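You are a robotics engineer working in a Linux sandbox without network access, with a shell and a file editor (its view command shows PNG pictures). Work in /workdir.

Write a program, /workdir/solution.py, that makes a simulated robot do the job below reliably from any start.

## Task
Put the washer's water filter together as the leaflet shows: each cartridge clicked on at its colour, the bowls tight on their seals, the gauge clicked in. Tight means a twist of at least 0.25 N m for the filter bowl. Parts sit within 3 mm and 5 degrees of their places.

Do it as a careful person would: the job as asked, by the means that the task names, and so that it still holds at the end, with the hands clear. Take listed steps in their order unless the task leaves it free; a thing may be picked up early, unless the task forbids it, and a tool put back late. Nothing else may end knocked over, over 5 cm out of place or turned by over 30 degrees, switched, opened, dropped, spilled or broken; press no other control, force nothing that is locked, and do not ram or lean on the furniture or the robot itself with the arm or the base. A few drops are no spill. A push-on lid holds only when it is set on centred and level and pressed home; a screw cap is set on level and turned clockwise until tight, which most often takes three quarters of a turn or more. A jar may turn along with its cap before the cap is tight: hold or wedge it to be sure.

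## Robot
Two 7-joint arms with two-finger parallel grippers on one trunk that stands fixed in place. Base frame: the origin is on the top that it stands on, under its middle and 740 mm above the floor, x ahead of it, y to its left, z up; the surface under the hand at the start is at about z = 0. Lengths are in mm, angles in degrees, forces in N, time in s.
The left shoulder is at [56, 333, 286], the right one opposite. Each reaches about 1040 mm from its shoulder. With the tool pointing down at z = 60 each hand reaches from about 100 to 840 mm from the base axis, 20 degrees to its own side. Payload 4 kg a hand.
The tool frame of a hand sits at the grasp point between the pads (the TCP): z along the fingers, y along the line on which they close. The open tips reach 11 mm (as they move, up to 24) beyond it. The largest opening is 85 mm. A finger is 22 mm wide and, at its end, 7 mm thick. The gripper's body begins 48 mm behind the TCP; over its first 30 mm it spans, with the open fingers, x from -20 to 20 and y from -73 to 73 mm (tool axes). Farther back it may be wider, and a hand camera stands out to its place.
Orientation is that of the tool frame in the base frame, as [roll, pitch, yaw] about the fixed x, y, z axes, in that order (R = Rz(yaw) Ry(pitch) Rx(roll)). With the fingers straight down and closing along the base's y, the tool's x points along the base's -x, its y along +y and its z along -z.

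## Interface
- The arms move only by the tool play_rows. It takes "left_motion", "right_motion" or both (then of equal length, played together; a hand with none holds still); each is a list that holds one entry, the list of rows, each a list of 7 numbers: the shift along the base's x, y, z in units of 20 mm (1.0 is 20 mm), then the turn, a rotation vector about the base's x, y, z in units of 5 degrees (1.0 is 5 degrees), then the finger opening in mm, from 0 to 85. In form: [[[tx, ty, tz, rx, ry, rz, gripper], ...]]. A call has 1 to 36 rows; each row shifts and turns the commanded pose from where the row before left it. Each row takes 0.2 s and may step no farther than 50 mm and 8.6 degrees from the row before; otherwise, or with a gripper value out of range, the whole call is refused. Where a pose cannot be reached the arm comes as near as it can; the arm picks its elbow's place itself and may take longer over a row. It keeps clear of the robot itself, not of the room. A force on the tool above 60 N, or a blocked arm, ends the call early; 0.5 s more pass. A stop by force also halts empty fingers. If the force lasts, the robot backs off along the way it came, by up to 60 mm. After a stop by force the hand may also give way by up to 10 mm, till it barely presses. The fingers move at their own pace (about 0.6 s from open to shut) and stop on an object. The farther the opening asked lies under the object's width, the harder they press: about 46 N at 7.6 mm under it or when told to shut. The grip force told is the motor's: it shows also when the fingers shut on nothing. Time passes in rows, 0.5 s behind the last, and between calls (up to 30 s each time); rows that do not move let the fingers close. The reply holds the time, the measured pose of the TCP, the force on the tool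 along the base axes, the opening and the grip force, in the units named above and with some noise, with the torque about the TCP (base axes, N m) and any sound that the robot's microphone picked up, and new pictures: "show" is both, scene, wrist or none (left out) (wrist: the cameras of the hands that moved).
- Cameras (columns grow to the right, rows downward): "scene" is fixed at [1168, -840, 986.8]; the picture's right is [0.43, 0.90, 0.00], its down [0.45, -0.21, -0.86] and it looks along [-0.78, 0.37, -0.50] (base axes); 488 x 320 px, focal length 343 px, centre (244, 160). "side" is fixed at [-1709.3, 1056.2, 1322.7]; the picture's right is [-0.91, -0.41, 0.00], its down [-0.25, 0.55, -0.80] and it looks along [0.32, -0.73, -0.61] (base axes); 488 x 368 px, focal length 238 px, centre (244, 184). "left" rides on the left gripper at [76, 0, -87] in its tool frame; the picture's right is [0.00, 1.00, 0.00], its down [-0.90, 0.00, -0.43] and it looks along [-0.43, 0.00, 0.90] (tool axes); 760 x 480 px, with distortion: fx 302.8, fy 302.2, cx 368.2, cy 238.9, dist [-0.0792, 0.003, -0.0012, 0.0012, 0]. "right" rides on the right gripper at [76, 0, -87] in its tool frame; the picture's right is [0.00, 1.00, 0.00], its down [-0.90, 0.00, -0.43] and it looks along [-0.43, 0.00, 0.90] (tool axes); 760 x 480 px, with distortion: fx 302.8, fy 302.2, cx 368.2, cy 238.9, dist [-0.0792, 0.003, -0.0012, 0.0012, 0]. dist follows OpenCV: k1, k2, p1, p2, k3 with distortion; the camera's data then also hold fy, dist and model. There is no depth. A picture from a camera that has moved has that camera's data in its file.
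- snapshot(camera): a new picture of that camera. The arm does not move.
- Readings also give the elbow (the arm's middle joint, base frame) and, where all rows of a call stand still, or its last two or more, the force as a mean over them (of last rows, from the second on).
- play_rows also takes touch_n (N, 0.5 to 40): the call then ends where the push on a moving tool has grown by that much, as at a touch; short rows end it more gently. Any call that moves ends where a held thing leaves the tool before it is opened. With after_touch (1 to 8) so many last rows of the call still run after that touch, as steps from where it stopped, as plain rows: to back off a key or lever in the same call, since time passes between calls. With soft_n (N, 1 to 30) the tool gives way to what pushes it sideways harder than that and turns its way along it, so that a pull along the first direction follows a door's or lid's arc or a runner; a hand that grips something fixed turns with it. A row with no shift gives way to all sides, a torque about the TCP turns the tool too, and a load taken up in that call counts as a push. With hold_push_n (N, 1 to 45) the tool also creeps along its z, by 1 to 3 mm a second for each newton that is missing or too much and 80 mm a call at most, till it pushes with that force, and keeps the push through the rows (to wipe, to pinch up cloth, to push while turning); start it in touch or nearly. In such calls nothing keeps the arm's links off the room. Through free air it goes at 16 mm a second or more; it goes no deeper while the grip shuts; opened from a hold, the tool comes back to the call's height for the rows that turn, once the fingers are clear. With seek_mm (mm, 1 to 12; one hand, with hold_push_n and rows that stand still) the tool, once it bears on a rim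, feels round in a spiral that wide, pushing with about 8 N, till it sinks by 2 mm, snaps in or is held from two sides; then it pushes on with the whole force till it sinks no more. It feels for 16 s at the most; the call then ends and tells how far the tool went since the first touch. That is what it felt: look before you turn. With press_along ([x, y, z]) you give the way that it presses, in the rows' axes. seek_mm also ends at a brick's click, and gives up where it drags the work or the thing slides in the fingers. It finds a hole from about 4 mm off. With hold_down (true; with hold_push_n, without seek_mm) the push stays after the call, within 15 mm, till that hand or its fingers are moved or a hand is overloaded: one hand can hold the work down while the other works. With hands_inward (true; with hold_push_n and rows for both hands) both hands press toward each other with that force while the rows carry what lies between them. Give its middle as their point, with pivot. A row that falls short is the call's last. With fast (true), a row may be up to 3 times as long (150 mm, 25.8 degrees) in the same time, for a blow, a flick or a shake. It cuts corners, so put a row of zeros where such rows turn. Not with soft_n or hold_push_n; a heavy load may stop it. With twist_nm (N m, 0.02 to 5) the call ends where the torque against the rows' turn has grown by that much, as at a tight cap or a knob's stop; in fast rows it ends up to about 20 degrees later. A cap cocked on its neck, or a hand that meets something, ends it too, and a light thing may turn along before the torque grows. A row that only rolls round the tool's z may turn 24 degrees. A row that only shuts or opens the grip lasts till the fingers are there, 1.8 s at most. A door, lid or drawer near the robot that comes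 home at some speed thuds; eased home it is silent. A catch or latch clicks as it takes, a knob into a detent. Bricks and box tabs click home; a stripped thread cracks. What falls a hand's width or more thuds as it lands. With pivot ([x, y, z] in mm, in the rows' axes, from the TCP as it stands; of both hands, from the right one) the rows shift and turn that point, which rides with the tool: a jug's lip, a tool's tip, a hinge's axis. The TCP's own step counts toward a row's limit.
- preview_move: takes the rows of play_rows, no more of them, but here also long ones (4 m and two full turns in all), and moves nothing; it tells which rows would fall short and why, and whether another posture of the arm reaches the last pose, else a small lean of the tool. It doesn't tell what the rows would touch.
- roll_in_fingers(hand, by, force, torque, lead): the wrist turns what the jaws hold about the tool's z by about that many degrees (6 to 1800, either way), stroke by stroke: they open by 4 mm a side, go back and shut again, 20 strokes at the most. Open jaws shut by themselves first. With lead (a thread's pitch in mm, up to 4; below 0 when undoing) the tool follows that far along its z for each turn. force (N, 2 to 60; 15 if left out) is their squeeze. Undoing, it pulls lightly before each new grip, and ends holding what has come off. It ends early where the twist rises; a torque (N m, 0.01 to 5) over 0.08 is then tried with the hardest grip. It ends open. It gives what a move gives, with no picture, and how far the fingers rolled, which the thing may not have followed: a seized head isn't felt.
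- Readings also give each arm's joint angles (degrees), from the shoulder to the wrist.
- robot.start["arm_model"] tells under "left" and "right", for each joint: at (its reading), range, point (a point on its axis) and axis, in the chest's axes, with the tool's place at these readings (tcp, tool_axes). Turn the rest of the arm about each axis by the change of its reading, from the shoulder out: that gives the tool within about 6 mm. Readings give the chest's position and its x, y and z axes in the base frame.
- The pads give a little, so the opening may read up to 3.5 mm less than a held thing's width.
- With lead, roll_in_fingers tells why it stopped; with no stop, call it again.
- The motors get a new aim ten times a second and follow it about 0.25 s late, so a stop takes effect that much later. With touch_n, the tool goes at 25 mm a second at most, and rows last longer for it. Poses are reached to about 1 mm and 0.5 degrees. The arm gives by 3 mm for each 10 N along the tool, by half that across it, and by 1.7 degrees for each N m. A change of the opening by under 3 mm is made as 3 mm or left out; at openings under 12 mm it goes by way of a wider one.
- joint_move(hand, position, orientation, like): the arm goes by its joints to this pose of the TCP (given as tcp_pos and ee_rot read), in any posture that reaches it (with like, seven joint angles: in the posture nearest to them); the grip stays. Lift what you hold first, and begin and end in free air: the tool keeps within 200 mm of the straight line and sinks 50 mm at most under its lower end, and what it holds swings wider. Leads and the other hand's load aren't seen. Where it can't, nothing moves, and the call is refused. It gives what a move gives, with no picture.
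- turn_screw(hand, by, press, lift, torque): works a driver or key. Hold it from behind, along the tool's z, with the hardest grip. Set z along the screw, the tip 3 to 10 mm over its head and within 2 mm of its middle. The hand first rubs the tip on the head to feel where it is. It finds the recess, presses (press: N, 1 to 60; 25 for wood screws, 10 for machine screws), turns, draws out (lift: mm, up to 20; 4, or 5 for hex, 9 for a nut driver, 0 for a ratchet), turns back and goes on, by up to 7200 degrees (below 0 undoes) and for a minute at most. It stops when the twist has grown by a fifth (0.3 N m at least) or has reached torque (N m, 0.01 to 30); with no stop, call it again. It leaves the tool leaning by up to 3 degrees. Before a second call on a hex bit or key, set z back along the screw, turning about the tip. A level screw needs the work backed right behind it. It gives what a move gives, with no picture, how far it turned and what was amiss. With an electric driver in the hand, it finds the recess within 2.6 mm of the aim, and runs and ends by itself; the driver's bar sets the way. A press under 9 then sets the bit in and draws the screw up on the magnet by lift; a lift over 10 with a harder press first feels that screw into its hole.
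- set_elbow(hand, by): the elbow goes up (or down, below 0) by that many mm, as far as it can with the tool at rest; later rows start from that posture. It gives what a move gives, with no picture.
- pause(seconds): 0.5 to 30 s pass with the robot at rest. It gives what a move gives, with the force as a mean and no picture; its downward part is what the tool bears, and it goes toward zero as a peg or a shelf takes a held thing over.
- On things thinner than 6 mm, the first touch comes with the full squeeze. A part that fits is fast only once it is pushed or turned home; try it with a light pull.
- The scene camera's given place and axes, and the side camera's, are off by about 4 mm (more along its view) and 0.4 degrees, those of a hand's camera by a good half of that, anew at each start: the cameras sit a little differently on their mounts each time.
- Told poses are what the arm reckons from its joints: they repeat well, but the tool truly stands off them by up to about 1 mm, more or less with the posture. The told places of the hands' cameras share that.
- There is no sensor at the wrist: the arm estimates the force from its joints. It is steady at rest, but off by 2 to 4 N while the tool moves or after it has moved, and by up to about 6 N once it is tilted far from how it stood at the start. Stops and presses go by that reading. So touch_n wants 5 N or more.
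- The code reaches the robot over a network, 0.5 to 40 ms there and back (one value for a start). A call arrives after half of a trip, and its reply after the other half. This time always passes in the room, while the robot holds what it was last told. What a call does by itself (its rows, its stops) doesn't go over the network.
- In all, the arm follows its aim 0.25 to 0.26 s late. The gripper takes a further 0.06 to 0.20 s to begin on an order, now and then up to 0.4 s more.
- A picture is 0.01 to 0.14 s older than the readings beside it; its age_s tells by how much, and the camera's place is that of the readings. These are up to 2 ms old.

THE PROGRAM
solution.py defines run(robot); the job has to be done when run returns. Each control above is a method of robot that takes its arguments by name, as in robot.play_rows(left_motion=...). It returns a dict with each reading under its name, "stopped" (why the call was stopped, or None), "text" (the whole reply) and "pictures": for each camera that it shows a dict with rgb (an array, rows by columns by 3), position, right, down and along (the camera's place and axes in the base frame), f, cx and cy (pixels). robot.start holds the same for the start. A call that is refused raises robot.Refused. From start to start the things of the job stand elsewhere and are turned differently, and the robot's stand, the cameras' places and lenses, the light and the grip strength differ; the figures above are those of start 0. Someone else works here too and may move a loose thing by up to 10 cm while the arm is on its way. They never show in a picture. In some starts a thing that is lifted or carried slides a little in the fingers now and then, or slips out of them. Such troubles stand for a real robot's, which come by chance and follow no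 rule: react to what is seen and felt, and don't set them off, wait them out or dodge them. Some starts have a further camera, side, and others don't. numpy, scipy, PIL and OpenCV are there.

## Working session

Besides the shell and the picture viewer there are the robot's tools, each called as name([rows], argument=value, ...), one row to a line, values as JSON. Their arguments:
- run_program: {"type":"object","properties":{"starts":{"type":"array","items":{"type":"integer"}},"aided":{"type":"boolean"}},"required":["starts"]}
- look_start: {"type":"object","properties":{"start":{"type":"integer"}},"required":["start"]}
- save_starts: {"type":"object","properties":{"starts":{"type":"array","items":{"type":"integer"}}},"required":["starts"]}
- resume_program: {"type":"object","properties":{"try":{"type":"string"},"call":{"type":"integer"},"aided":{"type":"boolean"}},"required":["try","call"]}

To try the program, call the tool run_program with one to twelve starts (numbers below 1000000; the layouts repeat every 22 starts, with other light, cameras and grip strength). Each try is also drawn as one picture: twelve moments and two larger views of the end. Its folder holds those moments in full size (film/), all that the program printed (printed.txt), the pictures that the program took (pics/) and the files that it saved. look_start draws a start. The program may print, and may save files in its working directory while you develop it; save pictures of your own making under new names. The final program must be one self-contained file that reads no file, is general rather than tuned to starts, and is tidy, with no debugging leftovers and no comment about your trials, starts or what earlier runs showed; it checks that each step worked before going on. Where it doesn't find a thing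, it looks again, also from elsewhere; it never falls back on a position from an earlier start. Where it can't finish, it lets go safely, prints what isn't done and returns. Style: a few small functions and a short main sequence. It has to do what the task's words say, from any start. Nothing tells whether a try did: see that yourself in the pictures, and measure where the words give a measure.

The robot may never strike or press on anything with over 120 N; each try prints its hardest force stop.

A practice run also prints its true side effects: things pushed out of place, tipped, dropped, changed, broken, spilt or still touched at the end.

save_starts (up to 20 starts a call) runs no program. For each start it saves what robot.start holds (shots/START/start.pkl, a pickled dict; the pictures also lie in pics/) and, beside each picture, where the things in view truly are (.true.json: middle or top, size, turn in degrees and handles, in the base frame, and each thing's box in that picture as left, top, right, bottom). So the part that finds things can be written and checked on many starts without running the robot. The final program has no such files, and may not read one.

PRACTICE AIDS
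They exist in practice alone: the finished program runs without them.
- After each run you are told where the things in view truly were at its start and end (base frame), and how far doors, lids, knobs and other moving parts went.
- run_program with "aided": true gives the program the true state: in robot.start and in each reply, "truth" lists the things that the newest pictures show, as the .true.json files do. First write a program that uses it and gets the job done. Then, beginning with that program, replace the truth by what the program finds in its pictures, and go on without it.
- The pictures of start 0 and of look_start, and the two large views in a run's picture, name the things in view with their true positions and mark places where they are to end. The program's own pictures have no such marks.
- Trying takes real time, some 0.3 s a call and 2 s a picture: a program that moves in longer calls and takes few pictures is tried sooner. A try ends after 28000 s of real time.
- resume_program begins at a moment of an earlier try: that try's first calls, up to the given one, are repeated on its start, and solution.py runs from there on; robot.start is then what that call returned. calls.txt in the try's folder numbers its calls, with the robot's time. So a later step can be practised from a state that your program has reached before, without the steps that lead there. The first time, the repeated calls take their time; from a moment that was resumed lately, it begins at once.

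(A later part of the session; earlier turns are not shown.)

View /workdir/tmp/a.png

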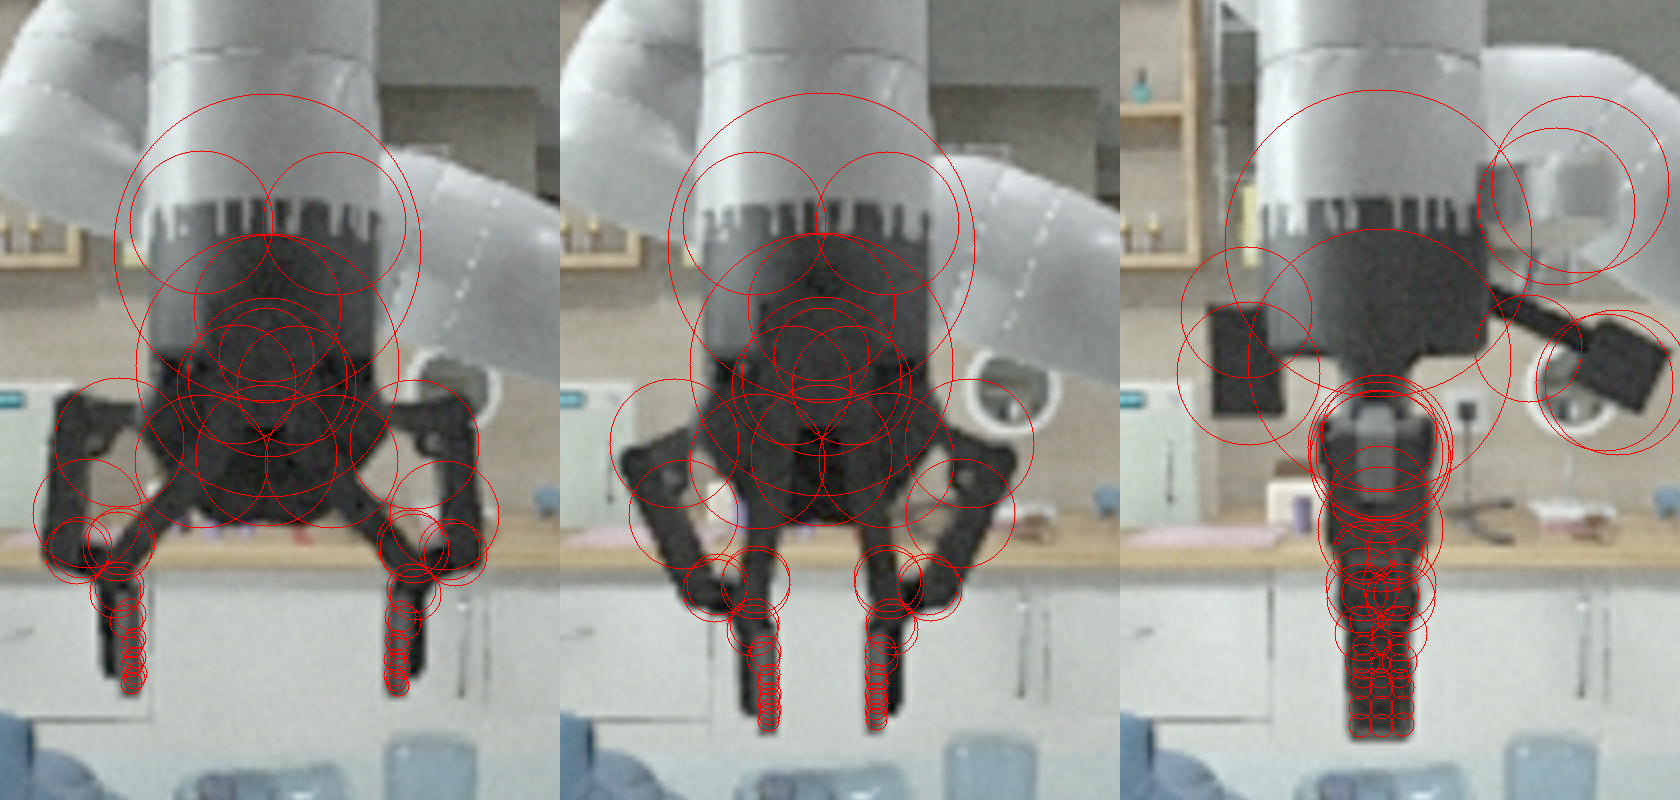

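View /workdir/tmp/b.png

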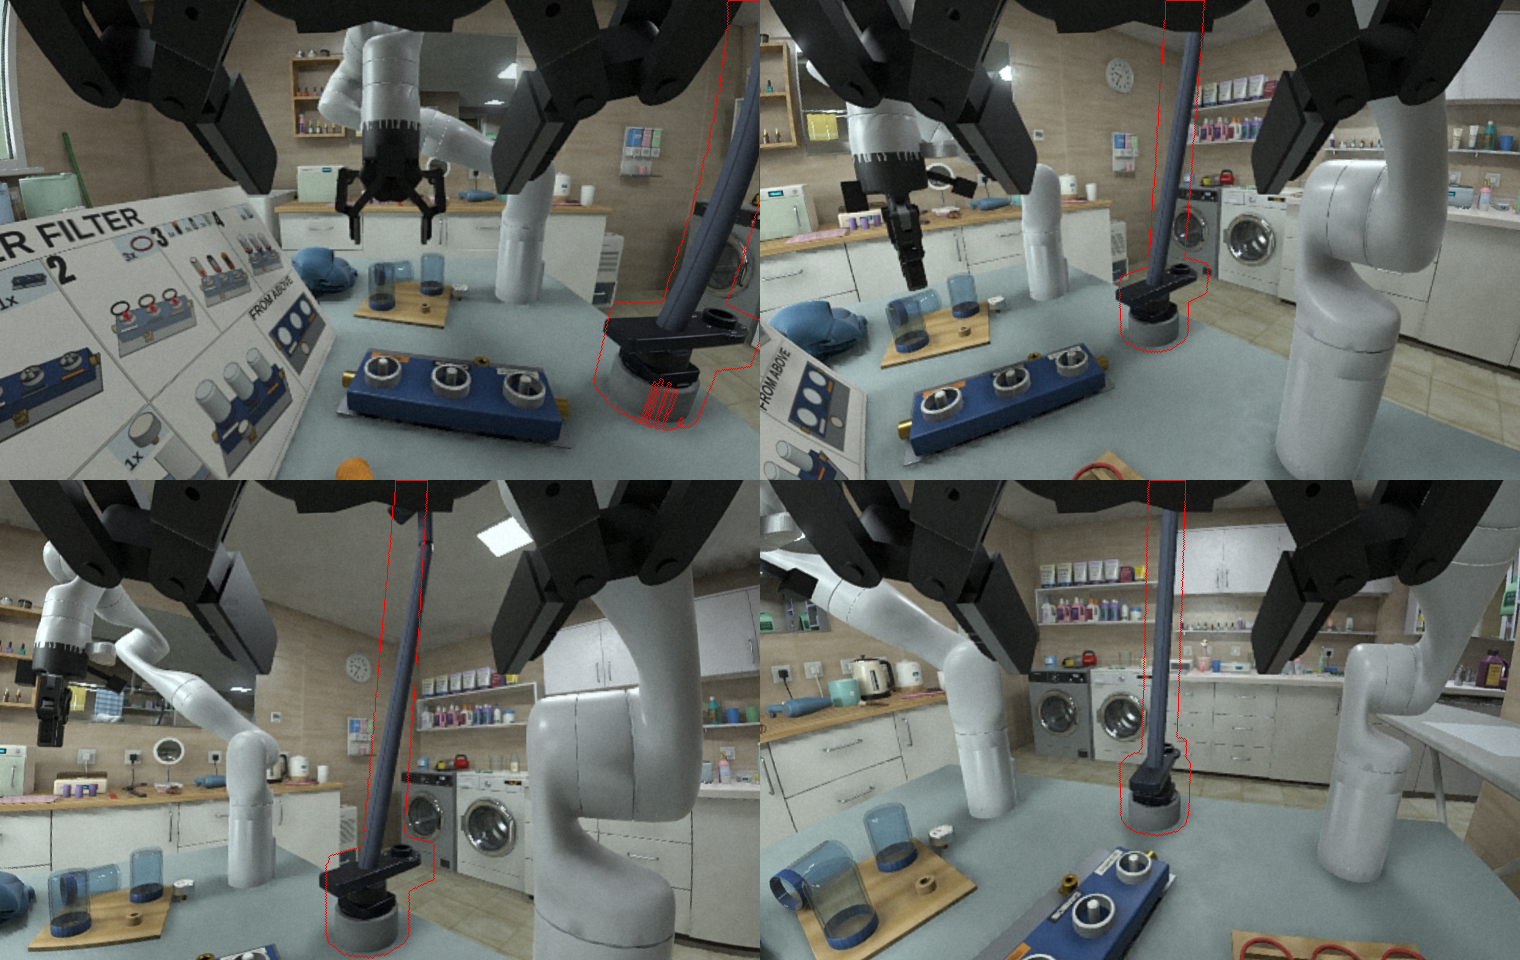

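```bash
cd /workdir && ls -la . src tmp exp runs shots && cat src/a_head.py src/e_arm.py
```

```text
.:
total 44
drwxr-xr-x  9 agent agent 4096 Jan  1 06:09 .
drwxr-xr-x 22 root  root  4096 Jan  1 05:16 ..
drwxr-xr-x  2 agent agent 4096 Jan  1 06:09 exp
drwxr-xr-x  2 agent agent 4096 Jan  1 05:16 pics
drwxr-xr-x 11 agent agent 4096 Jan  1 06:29 runs
drwxr-xr-x 13 agent agent 4096 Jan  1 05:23 shots
-rw-r--r--  1 agent agent 2772 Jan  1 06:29 solution.py
drwxr-xr-x  2 agent agent 4096 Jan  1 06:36 src
drwxr-xr-x  3 agent agent 4096 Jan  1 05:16 start0
drwxr-xr-x  2 agent agent 4096 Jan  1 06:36 tmp

exp:
total 12
drwxr-xr-x 2 agent agent 4096 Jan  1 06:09 .
drwxr-xr-x 9 agent agent 4096 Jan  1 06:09 ..
-rw-r--r-- 1 agent agent 1731 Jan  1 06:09 base.py

runs:
total 44
drwxr-xr-x 11 agent agent 4096 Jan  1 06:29 .
drwxr-xr-x  9 agent agent 4096 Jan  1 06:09 ..
drwxr-xr-x  4 agent agent 4096 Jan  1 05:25 002_start0
drwxr-xr-x  4 agent agent 4096 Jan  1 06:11 003_start3
drwxr-xr-x  4 agent agent 4096 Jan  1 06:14 004_start3
drwxr-xr-x  4 agent agent 4096 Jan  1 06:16 005_start3
drwxr-xr-x  4 agent agent 4096 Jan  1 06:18 006_start3
drwxr-xr-x  4 agent agent 4096 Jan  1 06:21 007_start25
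drwxr-xr-x  4 agent agent 4096 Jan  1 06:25 008_start25
drwxr-xr-x  4 agent agent 4096 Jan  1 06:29 009_start25
drwxr-xr-x  4 agent agent 4096 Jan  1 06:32 010_start25

shots:
total 52
drwxr-xr-x 13 agent agent 4096 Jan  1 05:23 .
drwxr-xr-x  9 agent agent 4096 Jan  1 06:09 ..
drwxr-xr-x  3 agent agent 4096 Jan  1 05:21 0
drwxr-xr-x  3 agent agent 4096 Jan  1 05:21 1
drwxr-xr-x  3 agent agent 4096 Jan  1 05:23 10
drwxr-xr-x  3 agent agent 4096 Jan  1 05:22 2
drwxr-xr-x  3 agent agent 4096 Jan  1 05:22 3
drwxr-xr-x  3 agent agent 4096 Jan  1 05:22 4
drwxr-xr-x  3 agent agent 4096 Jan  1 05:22 5
drwxr-xr-x  3 agent agent 4096 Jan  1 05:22 6
drwxr-xr-x  3 agent agent 4096 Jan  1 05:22 7
drwxr-xr-x  3 agent agent 4096 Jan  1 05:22 8
drwxr-xr-x  3 agent agent 4096 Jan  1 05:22 9

src:
total 20
drwxr-xr-x 2 agent agent 4096 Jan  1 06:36 .
drwxr-xr-x 9 agent agent 4096 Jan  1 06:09 ..
-rw-r--r-- 1 agent agent 3118 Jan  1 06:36 a_head.py
-rw-r--r-- 1 agent agent 6969 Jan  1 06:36 e_arm.py

tmp:
total 8388
drwxr-xr-x 2 agent agent    4096 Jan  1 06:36 .
drwxr-xr-x 9 agent agent    4096 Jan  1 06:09 ..
-rw-r--r-- 1 agent agent 1583736 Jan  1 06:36 a.png
-rw-r--r-- 1 agent agent 2418479 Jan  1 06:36 b.png
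-rw-r--r-- 1 agent agent 1376276 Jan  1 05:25 c.png
-rw-r--r-- 1 agent agent    1265 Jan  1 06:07 camlib.py
-rw-r--r-- 1 agent agent     687 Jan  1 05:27 crop.py
-rw-r--r-- 1 agent agent    4221 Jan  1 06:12 fithead.py
-rw-r--r-- 1 agent agent     718 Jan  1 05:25 mont.py
-rw-r--r-- 1 agent agent 3164095 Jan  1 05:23 scenes.png
-rw-r--r-- 1 agent agent     827 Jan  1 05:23 sheet.py
-rw-r--r-- 1 agent agent    2092 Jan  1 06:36 t1.py
"""Assemble the water filter: seals, cartridges, bowls and gauge, in the leaflet's order.

Lengths are in mm and angles in degrees, all in the robot's base frame unless said otherwise.
"""
from dataclasses import dataclass, field, replace
from itertools import product

import cv2
import numpy as np
from scipy import ndimage
from scipy.spatial.transform import Rotation

X, Y, UP = np.eye(3)


class Setback(Exception):
    """A step did not work; the scene has to be looked at again."""


# ---------------------------------------------------------------- geometry

def norm(v):
    return np.linalg.norm(v, axis=-1)


def unit(v):
    v = np.asarray(v, float)
    return v / np.maximum(norm(v), 1e-9)[..., None]


def dot(a, b):
    return np.einsum("...i,...i", a, b)


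def apply(turns, v):
    return np.einsum("...ij,...j->...i", turns, v)


def flipped(turns):
    return np.swapaxes(turns, -1, -2)


def turn(axis, degrees):
    """Rotation matrices about one axis, for any array of angles."""
    cross = np.cross(np.eye(3), axis)
    angle = np.radians(degrees)[..., None, None]
    return np.eye(3) + np.sin(angle) * cross + (1 - np.cos(angle)) * (cross @ cross)


def rotvec(turns):
    return Rotation.from_matrix(turns.reshape(-1, 3, 3)).as_rotvec(degrees=True).reshape(turns.shape[:-1])


def from_rotvec(v):
    return Rotation.from_rotvec(v, degrees=True).as_matrix()


def frame(z, y):
    """Frames with the given z axis and a y axis as near to the given one as can be."""
    z, y = np.broadcast_arrays(unit(z), y)
    x = unit(np.cross(y, z))
    return np.stack([x, np.cross(z, x), z], -1)


def frame_about(z):
    return frame(z, Y if abs(z[1]) < 0.8 else X)


def heading(degrees):
    return turn(UP, degrees) @ X


def angle_between(a, b):
    return np.degrees(np.arccos(np.clip(dot(unit(a), unit(b)), -1, 1)))


@dataclass
class Box:
    centre: np.ndarray
    axes: np.ndarray
    half: tuple

    def distance(self, points):
        out = np.abs((points - self.centre) @ self.axes) - self.half
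        return norm(np.maximum(out, 0)) + np.minimum(out.max(-1), 0)


@dataclass
class Cylinder:
    centre: np.ndarray
    axis: np.ndarray
    radius: float
    half: float

    def distance(self, points):
        offset = points - self.centre
        along = offset @ self.axis
        side = np.sqrt(np.maximum(dot(offset, offset) - along ** 2, 0)) - self.radius
        end = np.abs(along) - self.half
        return np.hypot(np.maximum(side, 0), np.maximum(end, 0)) + np.minimum(np.maximum(side, end), 0)


@dataclass
class Rod:
    start: np.ndarray
    end: np.ndarray
    radius: float

    def distance(self, points):
        span, offset = self.end - self.start, points - self.start
        share = np.clip(offset @ span / (span @ span), 0, 1)
        return norm(offset - share[..., None] * span) - self.radius


def clearance(points, radii, solids):
    """Least gap between a set of balls (last but one axis) and the solids or the table."""
    gap = points[..., 2]
    for solid in solids:
        gap = np.minimum(gap, solid.distance(points))
    return (gap - radii).min(-1)


# ---------------------------------------------------------------- the robot's body

CAMERA_AT = np.array([76.0, 0, -87])
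MAST = [Cylinder(np.array([0.0, 0, 50]), UP, 62, 60), Box(np.array([-35.0, 0, 90]), np.eye(3), (85, 35, 30)),
        Rod(np.array([-30.0, 0, 100]), np.array([-115.0, 0, 900]), 30)]
ROOM = np.array([[-260, -760, 0], [760, 680, 860]])


def tip_reach(opening):
    """How far the fingertips stand out beyond the TCP; they swing on an arc."""
    return np.sqrt(57.15 ** 2 - (opening / 2 - 5.2) ** 2) - 32.8


def finger_balls(opening):
    """Balls (x, y, z, radius in the tool frame) that fill the two fingers."""
    pad = [(x, 4, depth, 4) for x in (-7, 0, 7) for depth in (4, 10, 17)]
    pad += [(x, out, depth, radius) for x in (-6, 6) for out, depth, radius in
            ((5.5, 26, 6), (9, 36, 9), (22, 50, 11), (8, 52, 12))]
    return np.array([(x, side * (opening / 2 + out), tip_reach(opening) - depth, radius)
                     for side in (-1, 1) for x, out, depth, radius in pad])


def body_balls(opening):
    """Balls that fill the gripper's linkage, its housing and the cameras, with a margin."""
    knuckle = 40 + opening / 4
    balls = [(0, side * y, z, radius) for side in (-1, 1) for y, z, radius in
             ((knuckle, -52, 19), (50, -76, 22), (22, -70, 23))]
    balls += [(0, 0, -72, 24), (0, 0, -102, 44), (0, 0, -140, 50), (-44, 0, -98, 24), (-44, 0, -118, 22),
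              (50, 0, -106, 18), (78, -12, -95, 24), (78, 12, -95, 24), (62, -25, -155, 27), (62, 25, -155, 27)]
    return np.array(balls, float)


def hand_balls(opening):
    return np.vstack([finger_balls(opening), body_balls(opening)])


def balls_clearance(balls, places, turns, solids):
    return clearance(places[..., None, :] + balls[:, :3] @ flipped(turns), balls[:, 3], solids)


def euler_zyz(turns, sign):
    middle = sign * np.arccos(np.clip(turns[..., 2, 2], -1, 1))
    first = np.arctan2(sign * turns[..., 1, 2], sign * turns[..., 0, 2])
    last = np.arctan2(sign * turns[..., 2, 1], -sign * turns[..., 2, 0])
    return np.degrees(np.stack([first, middle, last], -1))


class Chain:
    """Kinematics of one arm. Every method takes arrays of postures or poses."""

    def __init__(self, start, side):
        model, chest = start["arm_model"][side], np.array(start["chest axes"])
        self.at, self.limits = np.array(model["at"]), np.array(model["range"])
        self.points = np.array(model["point"]) @ chest + start["chest position"]
        self.axes = unit(np.array(model["axis"]) @ chest)
        self.tcp, self.tool = read_pose(start, side)
        points, axes, tcp, tool = self.forward(np.zeros(7))
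        self.base = frame(UP, axes[1])
        self.signs = np.sign([axes[j] @ self.base[:, 1 if j % 2 else 2] for j in range(7)])
        self.shoulder = np.r_[points[0, :2], points[1, 2]]
        self.upper, self.fore, self.hand = np.diff([points[1, 2], points[3, 2], points[5, 2], tcp[2]])
        self.flange = self.base.T @ tool

    def forward(self, joints):
        """Joint points, joint axes, TCP and tool frame."""
        total, shift, points, axes = np.eye(3), np.zeros(joints.shape[:-1] + (3,)), [], []
        for j in range(7):
            points.append(total @ self.points[j] + shift)
            total = total @ turn(self.axes[j], joints[..., j] - self.at[j])
            axes.append(total @ self.axes[j])
            shift = points[-1] - total @ self.points[j]
        return np.stack(points, -2), np.stack(axes, -2), total @ self.tcp + shift, total @ self.tool

    def follow(self, joints, place, tool):
        """The least change of posture that reaches a pose, and how far it still falls short."""
        for step in range(5):
            points, axes, tcp, now = self.forward(joints)
            error = np.concatenate([(place - tcp) / 300, np.radians(rotvec(tool @ flipped(now)))], -1)
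            if step == 4:
                return joints, 300 * norm(error)
            rates = np.concatenate([np.cross(axes, tcp[..., None, :] - points) / 300, axes], -1)
            pull = np.linalg.solve(flipped(rates) @ rates + 1e-4 * np.eye(6), error[..., None])
            joints = joints + np.clip(np.degrees(rates @ pull)[..., 0], -20, 20)

    def postures(self, places, tools, swivels=(-60, -40, -20, 0, 20, 40, 60)):
        """Elbow-up postures for the poses, as (index of the pose, joint angles)."""
        reach = (places - self.hand * tools[:, :, 2] - self.shoulder) @ self.base
        bend = (dot(reach, reach) - self.upper ** 2 - self.fore ** 2) / (2 * self.upper * self.fore)
        index = np.flatnonzero(np.abs(bend) < 0.99)
        bend, line = np.degrees(np.arccos(bend[index])), unit(reach[index])
        inner = self.upper * UP + self.fore * turn(Y, bend) @ UP
        level = unit(np.cross(UP, line))
        found = []
        for swivel, wrist in product(np.radians(swivels), (1, -1)):
            hinge = np.cos(swivel) * level + np.sin(swivel) * np.cross(line, level)
            upper = frame(line, hinge) @ flipped(frame(inner, Y))
            rest = flipped(self.base @ upper @ turn(Y, bend)) @ tools[index] @ self.flange.T
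            found.append(np.c_[euler_zyz(upper, 1), bend, euler_zyz(rest, wrist)] * self.signs)
        index, joints = np.tile(index, len(found)), np.vstack(found)
        keep = self.slack(joints) > 0
        return index[keep], joints[keep]

    def slack(self, joints):
        """Degrees left to the nearest joint limit; the stretched elbow counts as one."""
        room = np.minimum(joints - self.limits[:, 0], self.limits[:, 1] - joints)
        return np.minimum(room.min(-1), np.abs(joints[..., 3]) - 12)

    def rods(self, joints):
        points, _, tcp, tool = self.forward(joints)
        camera = tcp + tool @ CAMERA_AT
        return [Rod(points[0] * [1, 1, 0], points[1], 70), Rod(points[1], points[3], 62),
                Rod(points[3], points[5], 58), Rod(points[5], tcp, 60), Rod(points[6], camera, 40)]

    def clearance(self, joints, solids):
        """Gap between the arm's links and the solids, the arm's own column or the room's bounds."""
        points, _, tcp, tool = self.forward(joints)
        path = np.concatenate([points[..., [1, 3, 5], :], (tcp - 170 * tool[..., 2])[..., None, :]], -2)
        shares = np.array([0.25, 0.5, 0.75, 1])[:, None]
        balls = np.concatenate([path[..., [j], :] + shares * (path[..., [j + 1], :] - path[..., [j], :])
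                                for j in range(3)], -2)
        column = Rod(self.shoulder * [1, 1, 0], self.shoulder, 70)
        own = column.distance(balls[..., 5:, :]).min(-1) - 60
        walls = np.minimum(balls - ROOM[0], ROOM[1] - balls).min((-1, -2)) - 55
        return np.minimum(clearance(balls, np.repeat([66, 62, 56], 4), solids), np.minimum(own, walls))


def read_pose(reply, side):
    turned = Rotation.from_euler("xyz", reply[side + "_ee_rot"], degrees=True)
    return np.array(reply[side + "_tcp_pos"], float), turned.as_matrix()
```

```bash
cd /workdir && cat exp/base.py && cat tmp/camlib.py tmp/mont.py tmp/crop.py tmp/sheet.py tmp/fithead.py tmp/t1.py; nproc; free -g; python3 -c "import cv2, scipy, numpy; print(cv2.__version__, scipy.__version__, numpy.__version__)"; python3 --version
```

```text
import numpy as np, pickle
from scipy.spatial.transform import Rotation as Rot
np.set_printoptions(precision=2,suppress=True,linewidth=200)
DOWN = np.diag([-1.0, 1.0, -1.0])
def rz(a): return Rot.from_euler('z', a, degrees=True).as_matrix()
def ry(a): return Rot.from_euler('y', a, degrees=True).as_matrix()
def rx(a): return Rot.from_euler('x', a, degrees=True).as_matrix()
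S={}
def pose(h):
    r=S['r']
    return np.array(r[h+'_tcp_pos'],float), Rot.from_euler('xyz', r[h+'_ee_rot'], degrees=True).as_matrix()
def log(tag,h,r):
    S['r']=r
    extra=[l for l in r['text'].split('\n') if not l.startswith(('left_','right_','chest','time_s','truth')) and 'joints allow' not in l]
    print(tag,h,'t',r['time_s'],'p',r[h+'_tcp_pos'],r[h+'_ee_rot'],'F',r[h+'_contact_force'],'T',r[h+'_ft_torque'],'w',r[h+'_width'],r[h+'_gripper_force'],'q',r[h+'_joint angles'],'stop',r['stopped'],extra)
    return r
def go(h,p=None,R=None,w=None,step=35,d=None,still=0,tag='go',**k):
    p0,R0=pose(h)
    if w is None: w=S.get(h+'w',85)
    S[h+'w']=w
    if p is None: p=p0+(0 if d is None else np.array(d))
    if R is None: R=R0
    d=np.array(p)-p0; v=Rot.from_matrix(R@R0.T).as_rotvec(degrees=True)
    n=int(max(1,np.ceil(np.linalg.norm(d)/step),np.ceil(np.linalg.norm(v)/8)))
    row=[float(x) for x in list(d/n/20)+list(v/n/5)+[w]]
    return log(tag+' '+str(np.round(p,1)),h,S['robot'].play_rows(**{h+'_motion':[[row]*n+[[0]*6+[w]]*still]},**k))
def stay(h,n=3,w=None,tag='stay',**k):
    if w is None: w=S.get(h+'w',85)
    S[h+'w']=w
    return log(tag,h,S['robot'].play_rows(**{h+'_motion':[[[0]*6+[w]]*n]},**k))
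def snap(h):
    r=S['robot'].snapshot(camera=h); return r
def begin(robot):
    S['robot']=robot; S['r']=robot.start
import json, cv2, numpy as np
def load(f):
    p=json.load(open(f.replace('.png','.json')))
    p={k:(np.array(v) if isinstance(v,list) else v) for k,v in p.items()}
    p['rgb']=cv2.imread(f)[:,:,::-1].copy()
    return p
def axes(p):
    u,_,v=np.linalg.svd(np.array([p['right'],p['down'],p['along']])); return u@v
def proj(p,X):
    X=np.asarray(X,float); c=(X-p['position'])@axes(p).T
    x,y=c[...,0]/c[...,2],c[...,1]/c[...,2]
    k1,k2,p1,p2,k3=p['dist']; r=x*x+y*y; g=1+k1*r+k2*r*r
    return np.stack([p['f']*(x*g+2*p1*x*y+p2*(r+2*x*x))+p['cx'],p['fy']*(y*g+p1*(r+2*y*y)+2*p2*x*y)+p['cy']],-1)
def ray(p,uv):
    K=np.array([[p['f'],0,p['cx']],[0,p['fy'],p['cy']],[0,0,1]])
    n=cv2.undistortPointsIter(np.array(uv,float).reshape(-1,1,2),K,p['dist'],None,None,(3,30,1e-9)).reshape(-1,2)
    d=np.c_[n,np.ones(len(n))]@axes(p); return d/np.linalg.norm(d,axis=1,keepdims=True)
def ortho(p,z,c,yaw,half,res):
    a=np.radians(yaw); ex=np.array([np.cos(a),np.sin(a),0]); ey=np.array([-np.sin(a),np.cos(a),0])
    u=np.arange(-half[0],half[0]+1e-6,res); v=np.arange(half[1],-half[1]-1e-6,-res)
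    X=np.array([c[0],c[1],z])+u[None,:,None]*ex+v[:,None,None]*ey
    m=proj(p,X).astype(np.float32)
    return cv2.remap(p['rgb'],m[...,0],m[...,1],cv2.INTER_CUBIC)
import sys, cv2, numpy as np
# usage: mont.py out cols scale rot files...
out,cols,sc,rot=sys.argv[1],int(sys.argv[2]),float(sys.argv[3]),int(sys.argv[4])
ims=[]
for f in sys.argv[5:]:
    im=cv2.imread(f)
    if rot: im=im[::-1,::-1].copy()
    im=cv2.resize(im,None,fx=sc,fy=sc,interpolation=cv2.INTER_CUBIC if sc>1 else cv2.INTER_AREA)
    cv2.putText(im,'/'.join(f.split('/')[-3::2])[-32:],(4,14),0,0.5,(0,255,255),1)
    ims.append(im)
H=max(i.shape[0] for i in ims);W=max(i.shape[1] for i in ims)
ims=[cv2.copyMakeBorder(i,0,H-i.shape[0],0,W-i.shape[1],0) for i in ims]
while len(ims)%cols: ims.append(np.zeros_like(ims[0]))
cv2.imwrite(out,np.vstack([np.hstack(ims[i:i+cols]) for i in range(0,len(ims),cols)]))
import sys, cv2, numpy as np
# usage: crop.py out scale  file x0 y0 x1 y1 ...   (coordinates in the picture turned by 180)
out,sc=sys.argv[1],float(sys.argv[2]); a=sys.argv[3:]; ims=[]
for i in range(0,len(a),5):
    im=cv2.imread(a[i])[::-1,::-1]; x0,y0,x1,y1=map(int,a[i+1:i+5])
    ims.append(cv2.resize(im[y0:y1,x0:x1],None,fx=sc,fy=sc,interpolation=cv2.INTER_CUBIC))
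H=max(i.shape[0] for i in ims);W=max(i.shape[1] for i in ims)
ims=[cv2.copyMakeBorder(i,0,H-i.shape[0],0,W-i.shape[1],0) for i in ims]
cols=max(1,1600//W)
while len(ims)%cols and len(ims)>cols: ims.append(np.zeros_like(ims[0]))
cv2.imwrite(out,np.vstack([np.hstack(ims[i:i+cols]) for i in range(0,len(ims),cols)]))
import pickle, json, cv2, numpy as np, glob, sys
ids=[int(a) for a in sys.argv[1:]]
for i in ids:
    s=pickle.load(open(f'shots/{i}/start.pkl','rb'))
    print('==',i,s['left_tcp_pos'],s['left_ee_rot'],s['right_tcp_pos'],s['right_ee_rot'],s['chest position'],list(s['pictures']), s['pictures']['scene']['position'], s['pictures']['scene']['f'],s['pictures']['left']['f'], s['pictures']['left']['rgb'].shape,s['pictures']['scene']['rgb'].shape)
    T={}
    for f in glob.glob(f'shots/{i}/pics/*.true.json'):
        for t in json.load(open(f))['things']:
            T[(t['name'],tuple(t['centre']))]=t
    for k in sorted(T): t=T[k]; print('   ',t['name'],t['centre'],t.get('size'),t.get('yaw'),t.get('tilt'),t.get('foot_top_z'),{a:b for a,b in t.items() if a not in('name','centre','size','yaw','tilt','foot_top_z','box')})
import sys; sys.path.insert(0,'tmp')
from camlib import *
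from scipy.spatial.transform import Rotation as Rot
from scipy.ndimage import map_coordinates
np.set_printoptions(precision=2,suppress=True,linewidth=200)
def rz(a): return Rot.from_euler('z', a, degrees=True).as_matrix()
names='x y yaw sp ro ri zt zb rs zs px py pz pr lx ly lw lh tx ty tz ax ay az'.split()
def adj(p,c):
    A=axes(p); q=dict(p); q['position']=p['position']+c[:3]@A
    B=Rot.from_rotvec(c[3:],degrees=True).as_matrix()@A; q['right'],q['down'],q['along']=B; return q
def circ(c,r,n=36):
    a=np.arange(n)*2*np.pi/n; N=np.c_[np.cos(a),np.sin(a),0*a]; return np.array(c)+r*N,N
def model(v,p):
    g=dict(zip(names,v)); R=rz(g['yaw']); o=np.array([g['x'],g['y'],0]); eye=(p['position']-o)@R
    P=[];N=[];W=[];ID=[]
    def add(X,n,w,i): P.append(X);N.append(n);W.append(w*np.ones(len(X)));ID.append(np.full(len(X),i))
    for k in (-1,0,1):
        c=np.array([k*g['sp'],0,0]); d=eye-c; d[2]=0; d/=np.linalg.norm(d)
        X,n=circ(c+[0,0,g['zt']],g['ro']); add(X,n,n@d<-0.1,0)
        X,n=circ(c+[0,0,g['zt']],g['ri']); add(X,-n,1,1)
        X,n=circ(c+[0,0,g['zb']],g['ro']); add(X,n,(n@d>0.4),2)
        X,n=circ(c+[0,0,g['zs']],g['rs'],12); add(X,n,n@d<0.2,3)
        if k:
            t=np.linspace(-.8,.8,6)
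            for s in (-1,1):
                add(np.c_[c[0]+g['lx']+t*g['lw'],g['ly']+s*g['lh']+0*t,g['zb']+0*t],np.tile([0,s,0],(6,1)),1,4)
                add(np.c_[c[0]+g['lx']+s*g['lw']+0*t,g['ly']+t*g['lh']*.6,g['zb']+0*t],np.tile([s,0,0],(6,1)),1,4)
    X,n=circ([g['px'],g['py'],g['pz']],g['pr'],16); add(X,-n,1,5)
    return np.vstack(P)@R.T+o,np.vstack(N)@R.T,np.concatenate(W),np.concatenate(ID)
def run(files,x,y,yaw,free_cam=True):
    c=np.array([x,y])+rz(yaw)[:2,:2]@[0,24]
    v=np.array([*c,yaw,84,22.5,18.5,50,36,6,60,-44,-70,25,5,0,-39,26,6,0,0,0,0,0,0.])
    ps=[load(f) for f in files]
    for p in ps: p['g']=cv2.GaussianBlur(p['rgb'][...,0].astype(np.float32),(0,0),.7)
    for it,rad in enumerate((6,6,5,4,3,3,2,2,2,2)):
        J=[];r=[];ids=[]
        for p in ps:
            X,N,W,ID=model(v,p); q=adj(p,v[-6:]); u=proj(q,X); n=proj(q,X+N*.1)-u
            t=proj(q,X+np.cross([0,0,1],N)*.1)-u; m=np.c_[t[:,1],-t[:,0]]; m*=np.sign((m*n).sum(1))[:,None]; n=m/np.linalg.norm(m,axis=1,keepdims=True)
            s=np.arange(-rad,rad+.01,.25); pts=u[:,None]+s[None,:,None]*n[:,None]
            I=map_coordinates(p['g'],[pts[...,1],pts[...,0]],order=3,mode='nearest'); G=-np.gradient(I,.25,axis=1)
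            b=(G*np.exp(-(s/rad)**2/2)).argmax(1); b=np.array([max(1,i-3)+G[k,max(1,i-3):min(len(s)-1,i+4)].argmax() for k,i in enumerate(b)]); k=np.arange(len(b))
            off=s[b]+.25*np.clip((G[k,b-1]-G[k,b+1])/(2*(G[k,b-1]-2*G[k,b]+G[k,b+1])-1e-9),-1,1)
            ok=(W>0)&(G[k,b]>6)
            j=np.stack([((proj(adj(p,(v+e)[-6:]),model(v+e,p)[0])-u)*n).sum(1)/.01 for e in np.eye(len(v))*.01],1)
            J.append(j[ok]);r.append(off[ok]);ids.append(ID[ok]); p['u']=u[W>0]
        J=np.vstack(J);r=np.concatenate(r);ids=np.concatenate(ids)
        prior=np.full(len(v),1e-3 if it>1 else 300); prior[:3]=1e-3; prior[-6:]=[.1,.1,.1,4,4,4]
        d=np.zeros(len(v)); v0=np.r_[np.zeros(len(v)-6),v[-6:]]
        for _ in range(8):
            w=1/(1+((r-J@d)/(rad*.2))**2)
            d=np.linalg.solve((J.T*w)@J+np.diag(prior),(J.T*w)@r-prior*v0)
        v=v+d
    print({k:round(float(a),2) for k,a in zip(names,v)}); print('med res',[round(float(np.median(abs(r[ids==i]))),2) for i in range(6)])
    return v,ps
P='runs/003_start3/pics/'
v,ps=run([P+f'{i:03d}_right.png' for i in (3,6,8,10,12,16,18,21)],269,-25,-13)
print('local of the stated middle',(np.array([269,-25])-v[:2])@rz(v[2])[:2,:2])
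ims=[]
for p in ps[:2]:
    c=p['u'].mean(0).astype(int); im=cv2.resize(p['rgb'][:,:,::-1],None,fx=4,fy=4,interpolation=cv2.INTER_CUBIC)
    for u in p['u']: cv2.circle(im,tuple(((u+.5)*4).astype(int)),1,(0,0,255),-1)
    ims.append(im[max(0,c[1]*4-500):,c[0]*4-400:][:1000,:800])
cv2.imwrite('tmp/a.png',np.hstack(ims))
P='runs/002_start0/pics/'
v,ps=run([P+f'{i:03d}_right.png' for i in (17,19,21,24)],197,-90,-55)
print('local of the stated middle',(np.array([197,-90])-v[:2])@rz(v[2])[:2,:2])
import sys,pickle,time; sys.path.insert(0,'tmp')
exec(open('src/a_head.py').read()+open('src/e_arm.py').read())
import camlib
np.set_printoptions(precision=2,suppress=True,linewidth=200)
s=pickle.load(open('shots/3/start.pkl','rb'))
C={h:Chain(s,h) for h in('left','right')}
for h,c in C.items(): print(h,c.signs,c.shoulder,c.upper,c.fore,c.hand,c.base[:,0],c.forward(np.zeros(7))[0])
for h,q,p in (('right',[-6.7,69.4,-110.8,108.5,63.6,101.9,161.5],[349.1,-99.7,199.8]),('right',[73.8,68.0,2.2,40.3,-2.4,71.4,21.9],[257.4,331.4,34.8]),('left',[-98.5,-39.2,-155.0,109.7,-26.6,37.1,62.1],[220.5,-61.6,47.8])):
    print(C[h].forward(np.array(q))[2]-p)
    pl,to=C[h].forward(np.array(q))[2:]
    i,j=C[h].postures(pl[None],to[None]); j2,e=C[h].follow(j,pl,to); print(np.c_[j2,e,np.abs(j2-j).max(1),norm(C[h].forward(j)[2]-pl)])
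ims=[]
for f,q,w in (('029',[-6.7,69.4,-110.8,108.5,63.6,101.9,161.5],85),('031',[-6.9,69.7,-110.9,108.1,63.5,101.9,162.1],30),('033',[-11.8,54.3,-95.7,107.6,53.9,84.4,84.5],55)):
    p=camlib.load(f'runs/003_start3/pics/{f}_left.png'); k=4
    im=cv2.resize((255*(p['rgb'][:,:,::-1]/255)**.6).astype(np.uint8),None,fx=k,fy=k,interpolation=cv2.INTER_CUBIC)
    pl,to=C['right'].forward(np.array(q))[2:]
    for b in hand_balls(w):
        Xw=pl+to@b[:3]; u=camlib.proj(p,Xw); r=b[3]*303/((Xw-p['position'])@p['along'])
        cv2.circle(im,tuple(((u+.5)*k).astype(int)),int(r*k),(0,0,255),1)
    ims.append(im[::-1,::-1][280:1080,1300:1860])
cv2.imwrite('tmp/a.png',np.hstack(ims))
ims=[]
for f in ('029','036','039','042'):
    p=camlib.load(f'runs/003_start3/pics/{f}_left.png'); im=p['rgb'][:,:,::-1].copy()
    g=np.stack(np.meshgrid(np.arange(-200,150,4.),np.arange(-100,100,4.),np.arange(0,900,4.)),-1).reshape(-1,3)
    d=np.min([m.distance(g) for m in MAST],0); u=camlib.proj(p,g[np.abs(d)<2]).astype(int); m=np.zeros((480,760),np.uint8)
    for a in u: cv2.circle(m,tuple(a),2,255,-1)
    cv2.drawContours(im,cv2.findContours(m,0,1)[0],-1,(0,0,255),1); ims.append(im[::-1,::-1])
cv2.imwrite('tmp/b.png',np.vstack([np.hstack(ims[:2]),np.hstack(ims[2:])]))
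2
               total        used        free      shared  buff/cache   available
Mem:               3           0           3           0           0           3
Swap:              0           0           0
4.12.0 1.16.1 2.3.5
Python 3.13.15
```

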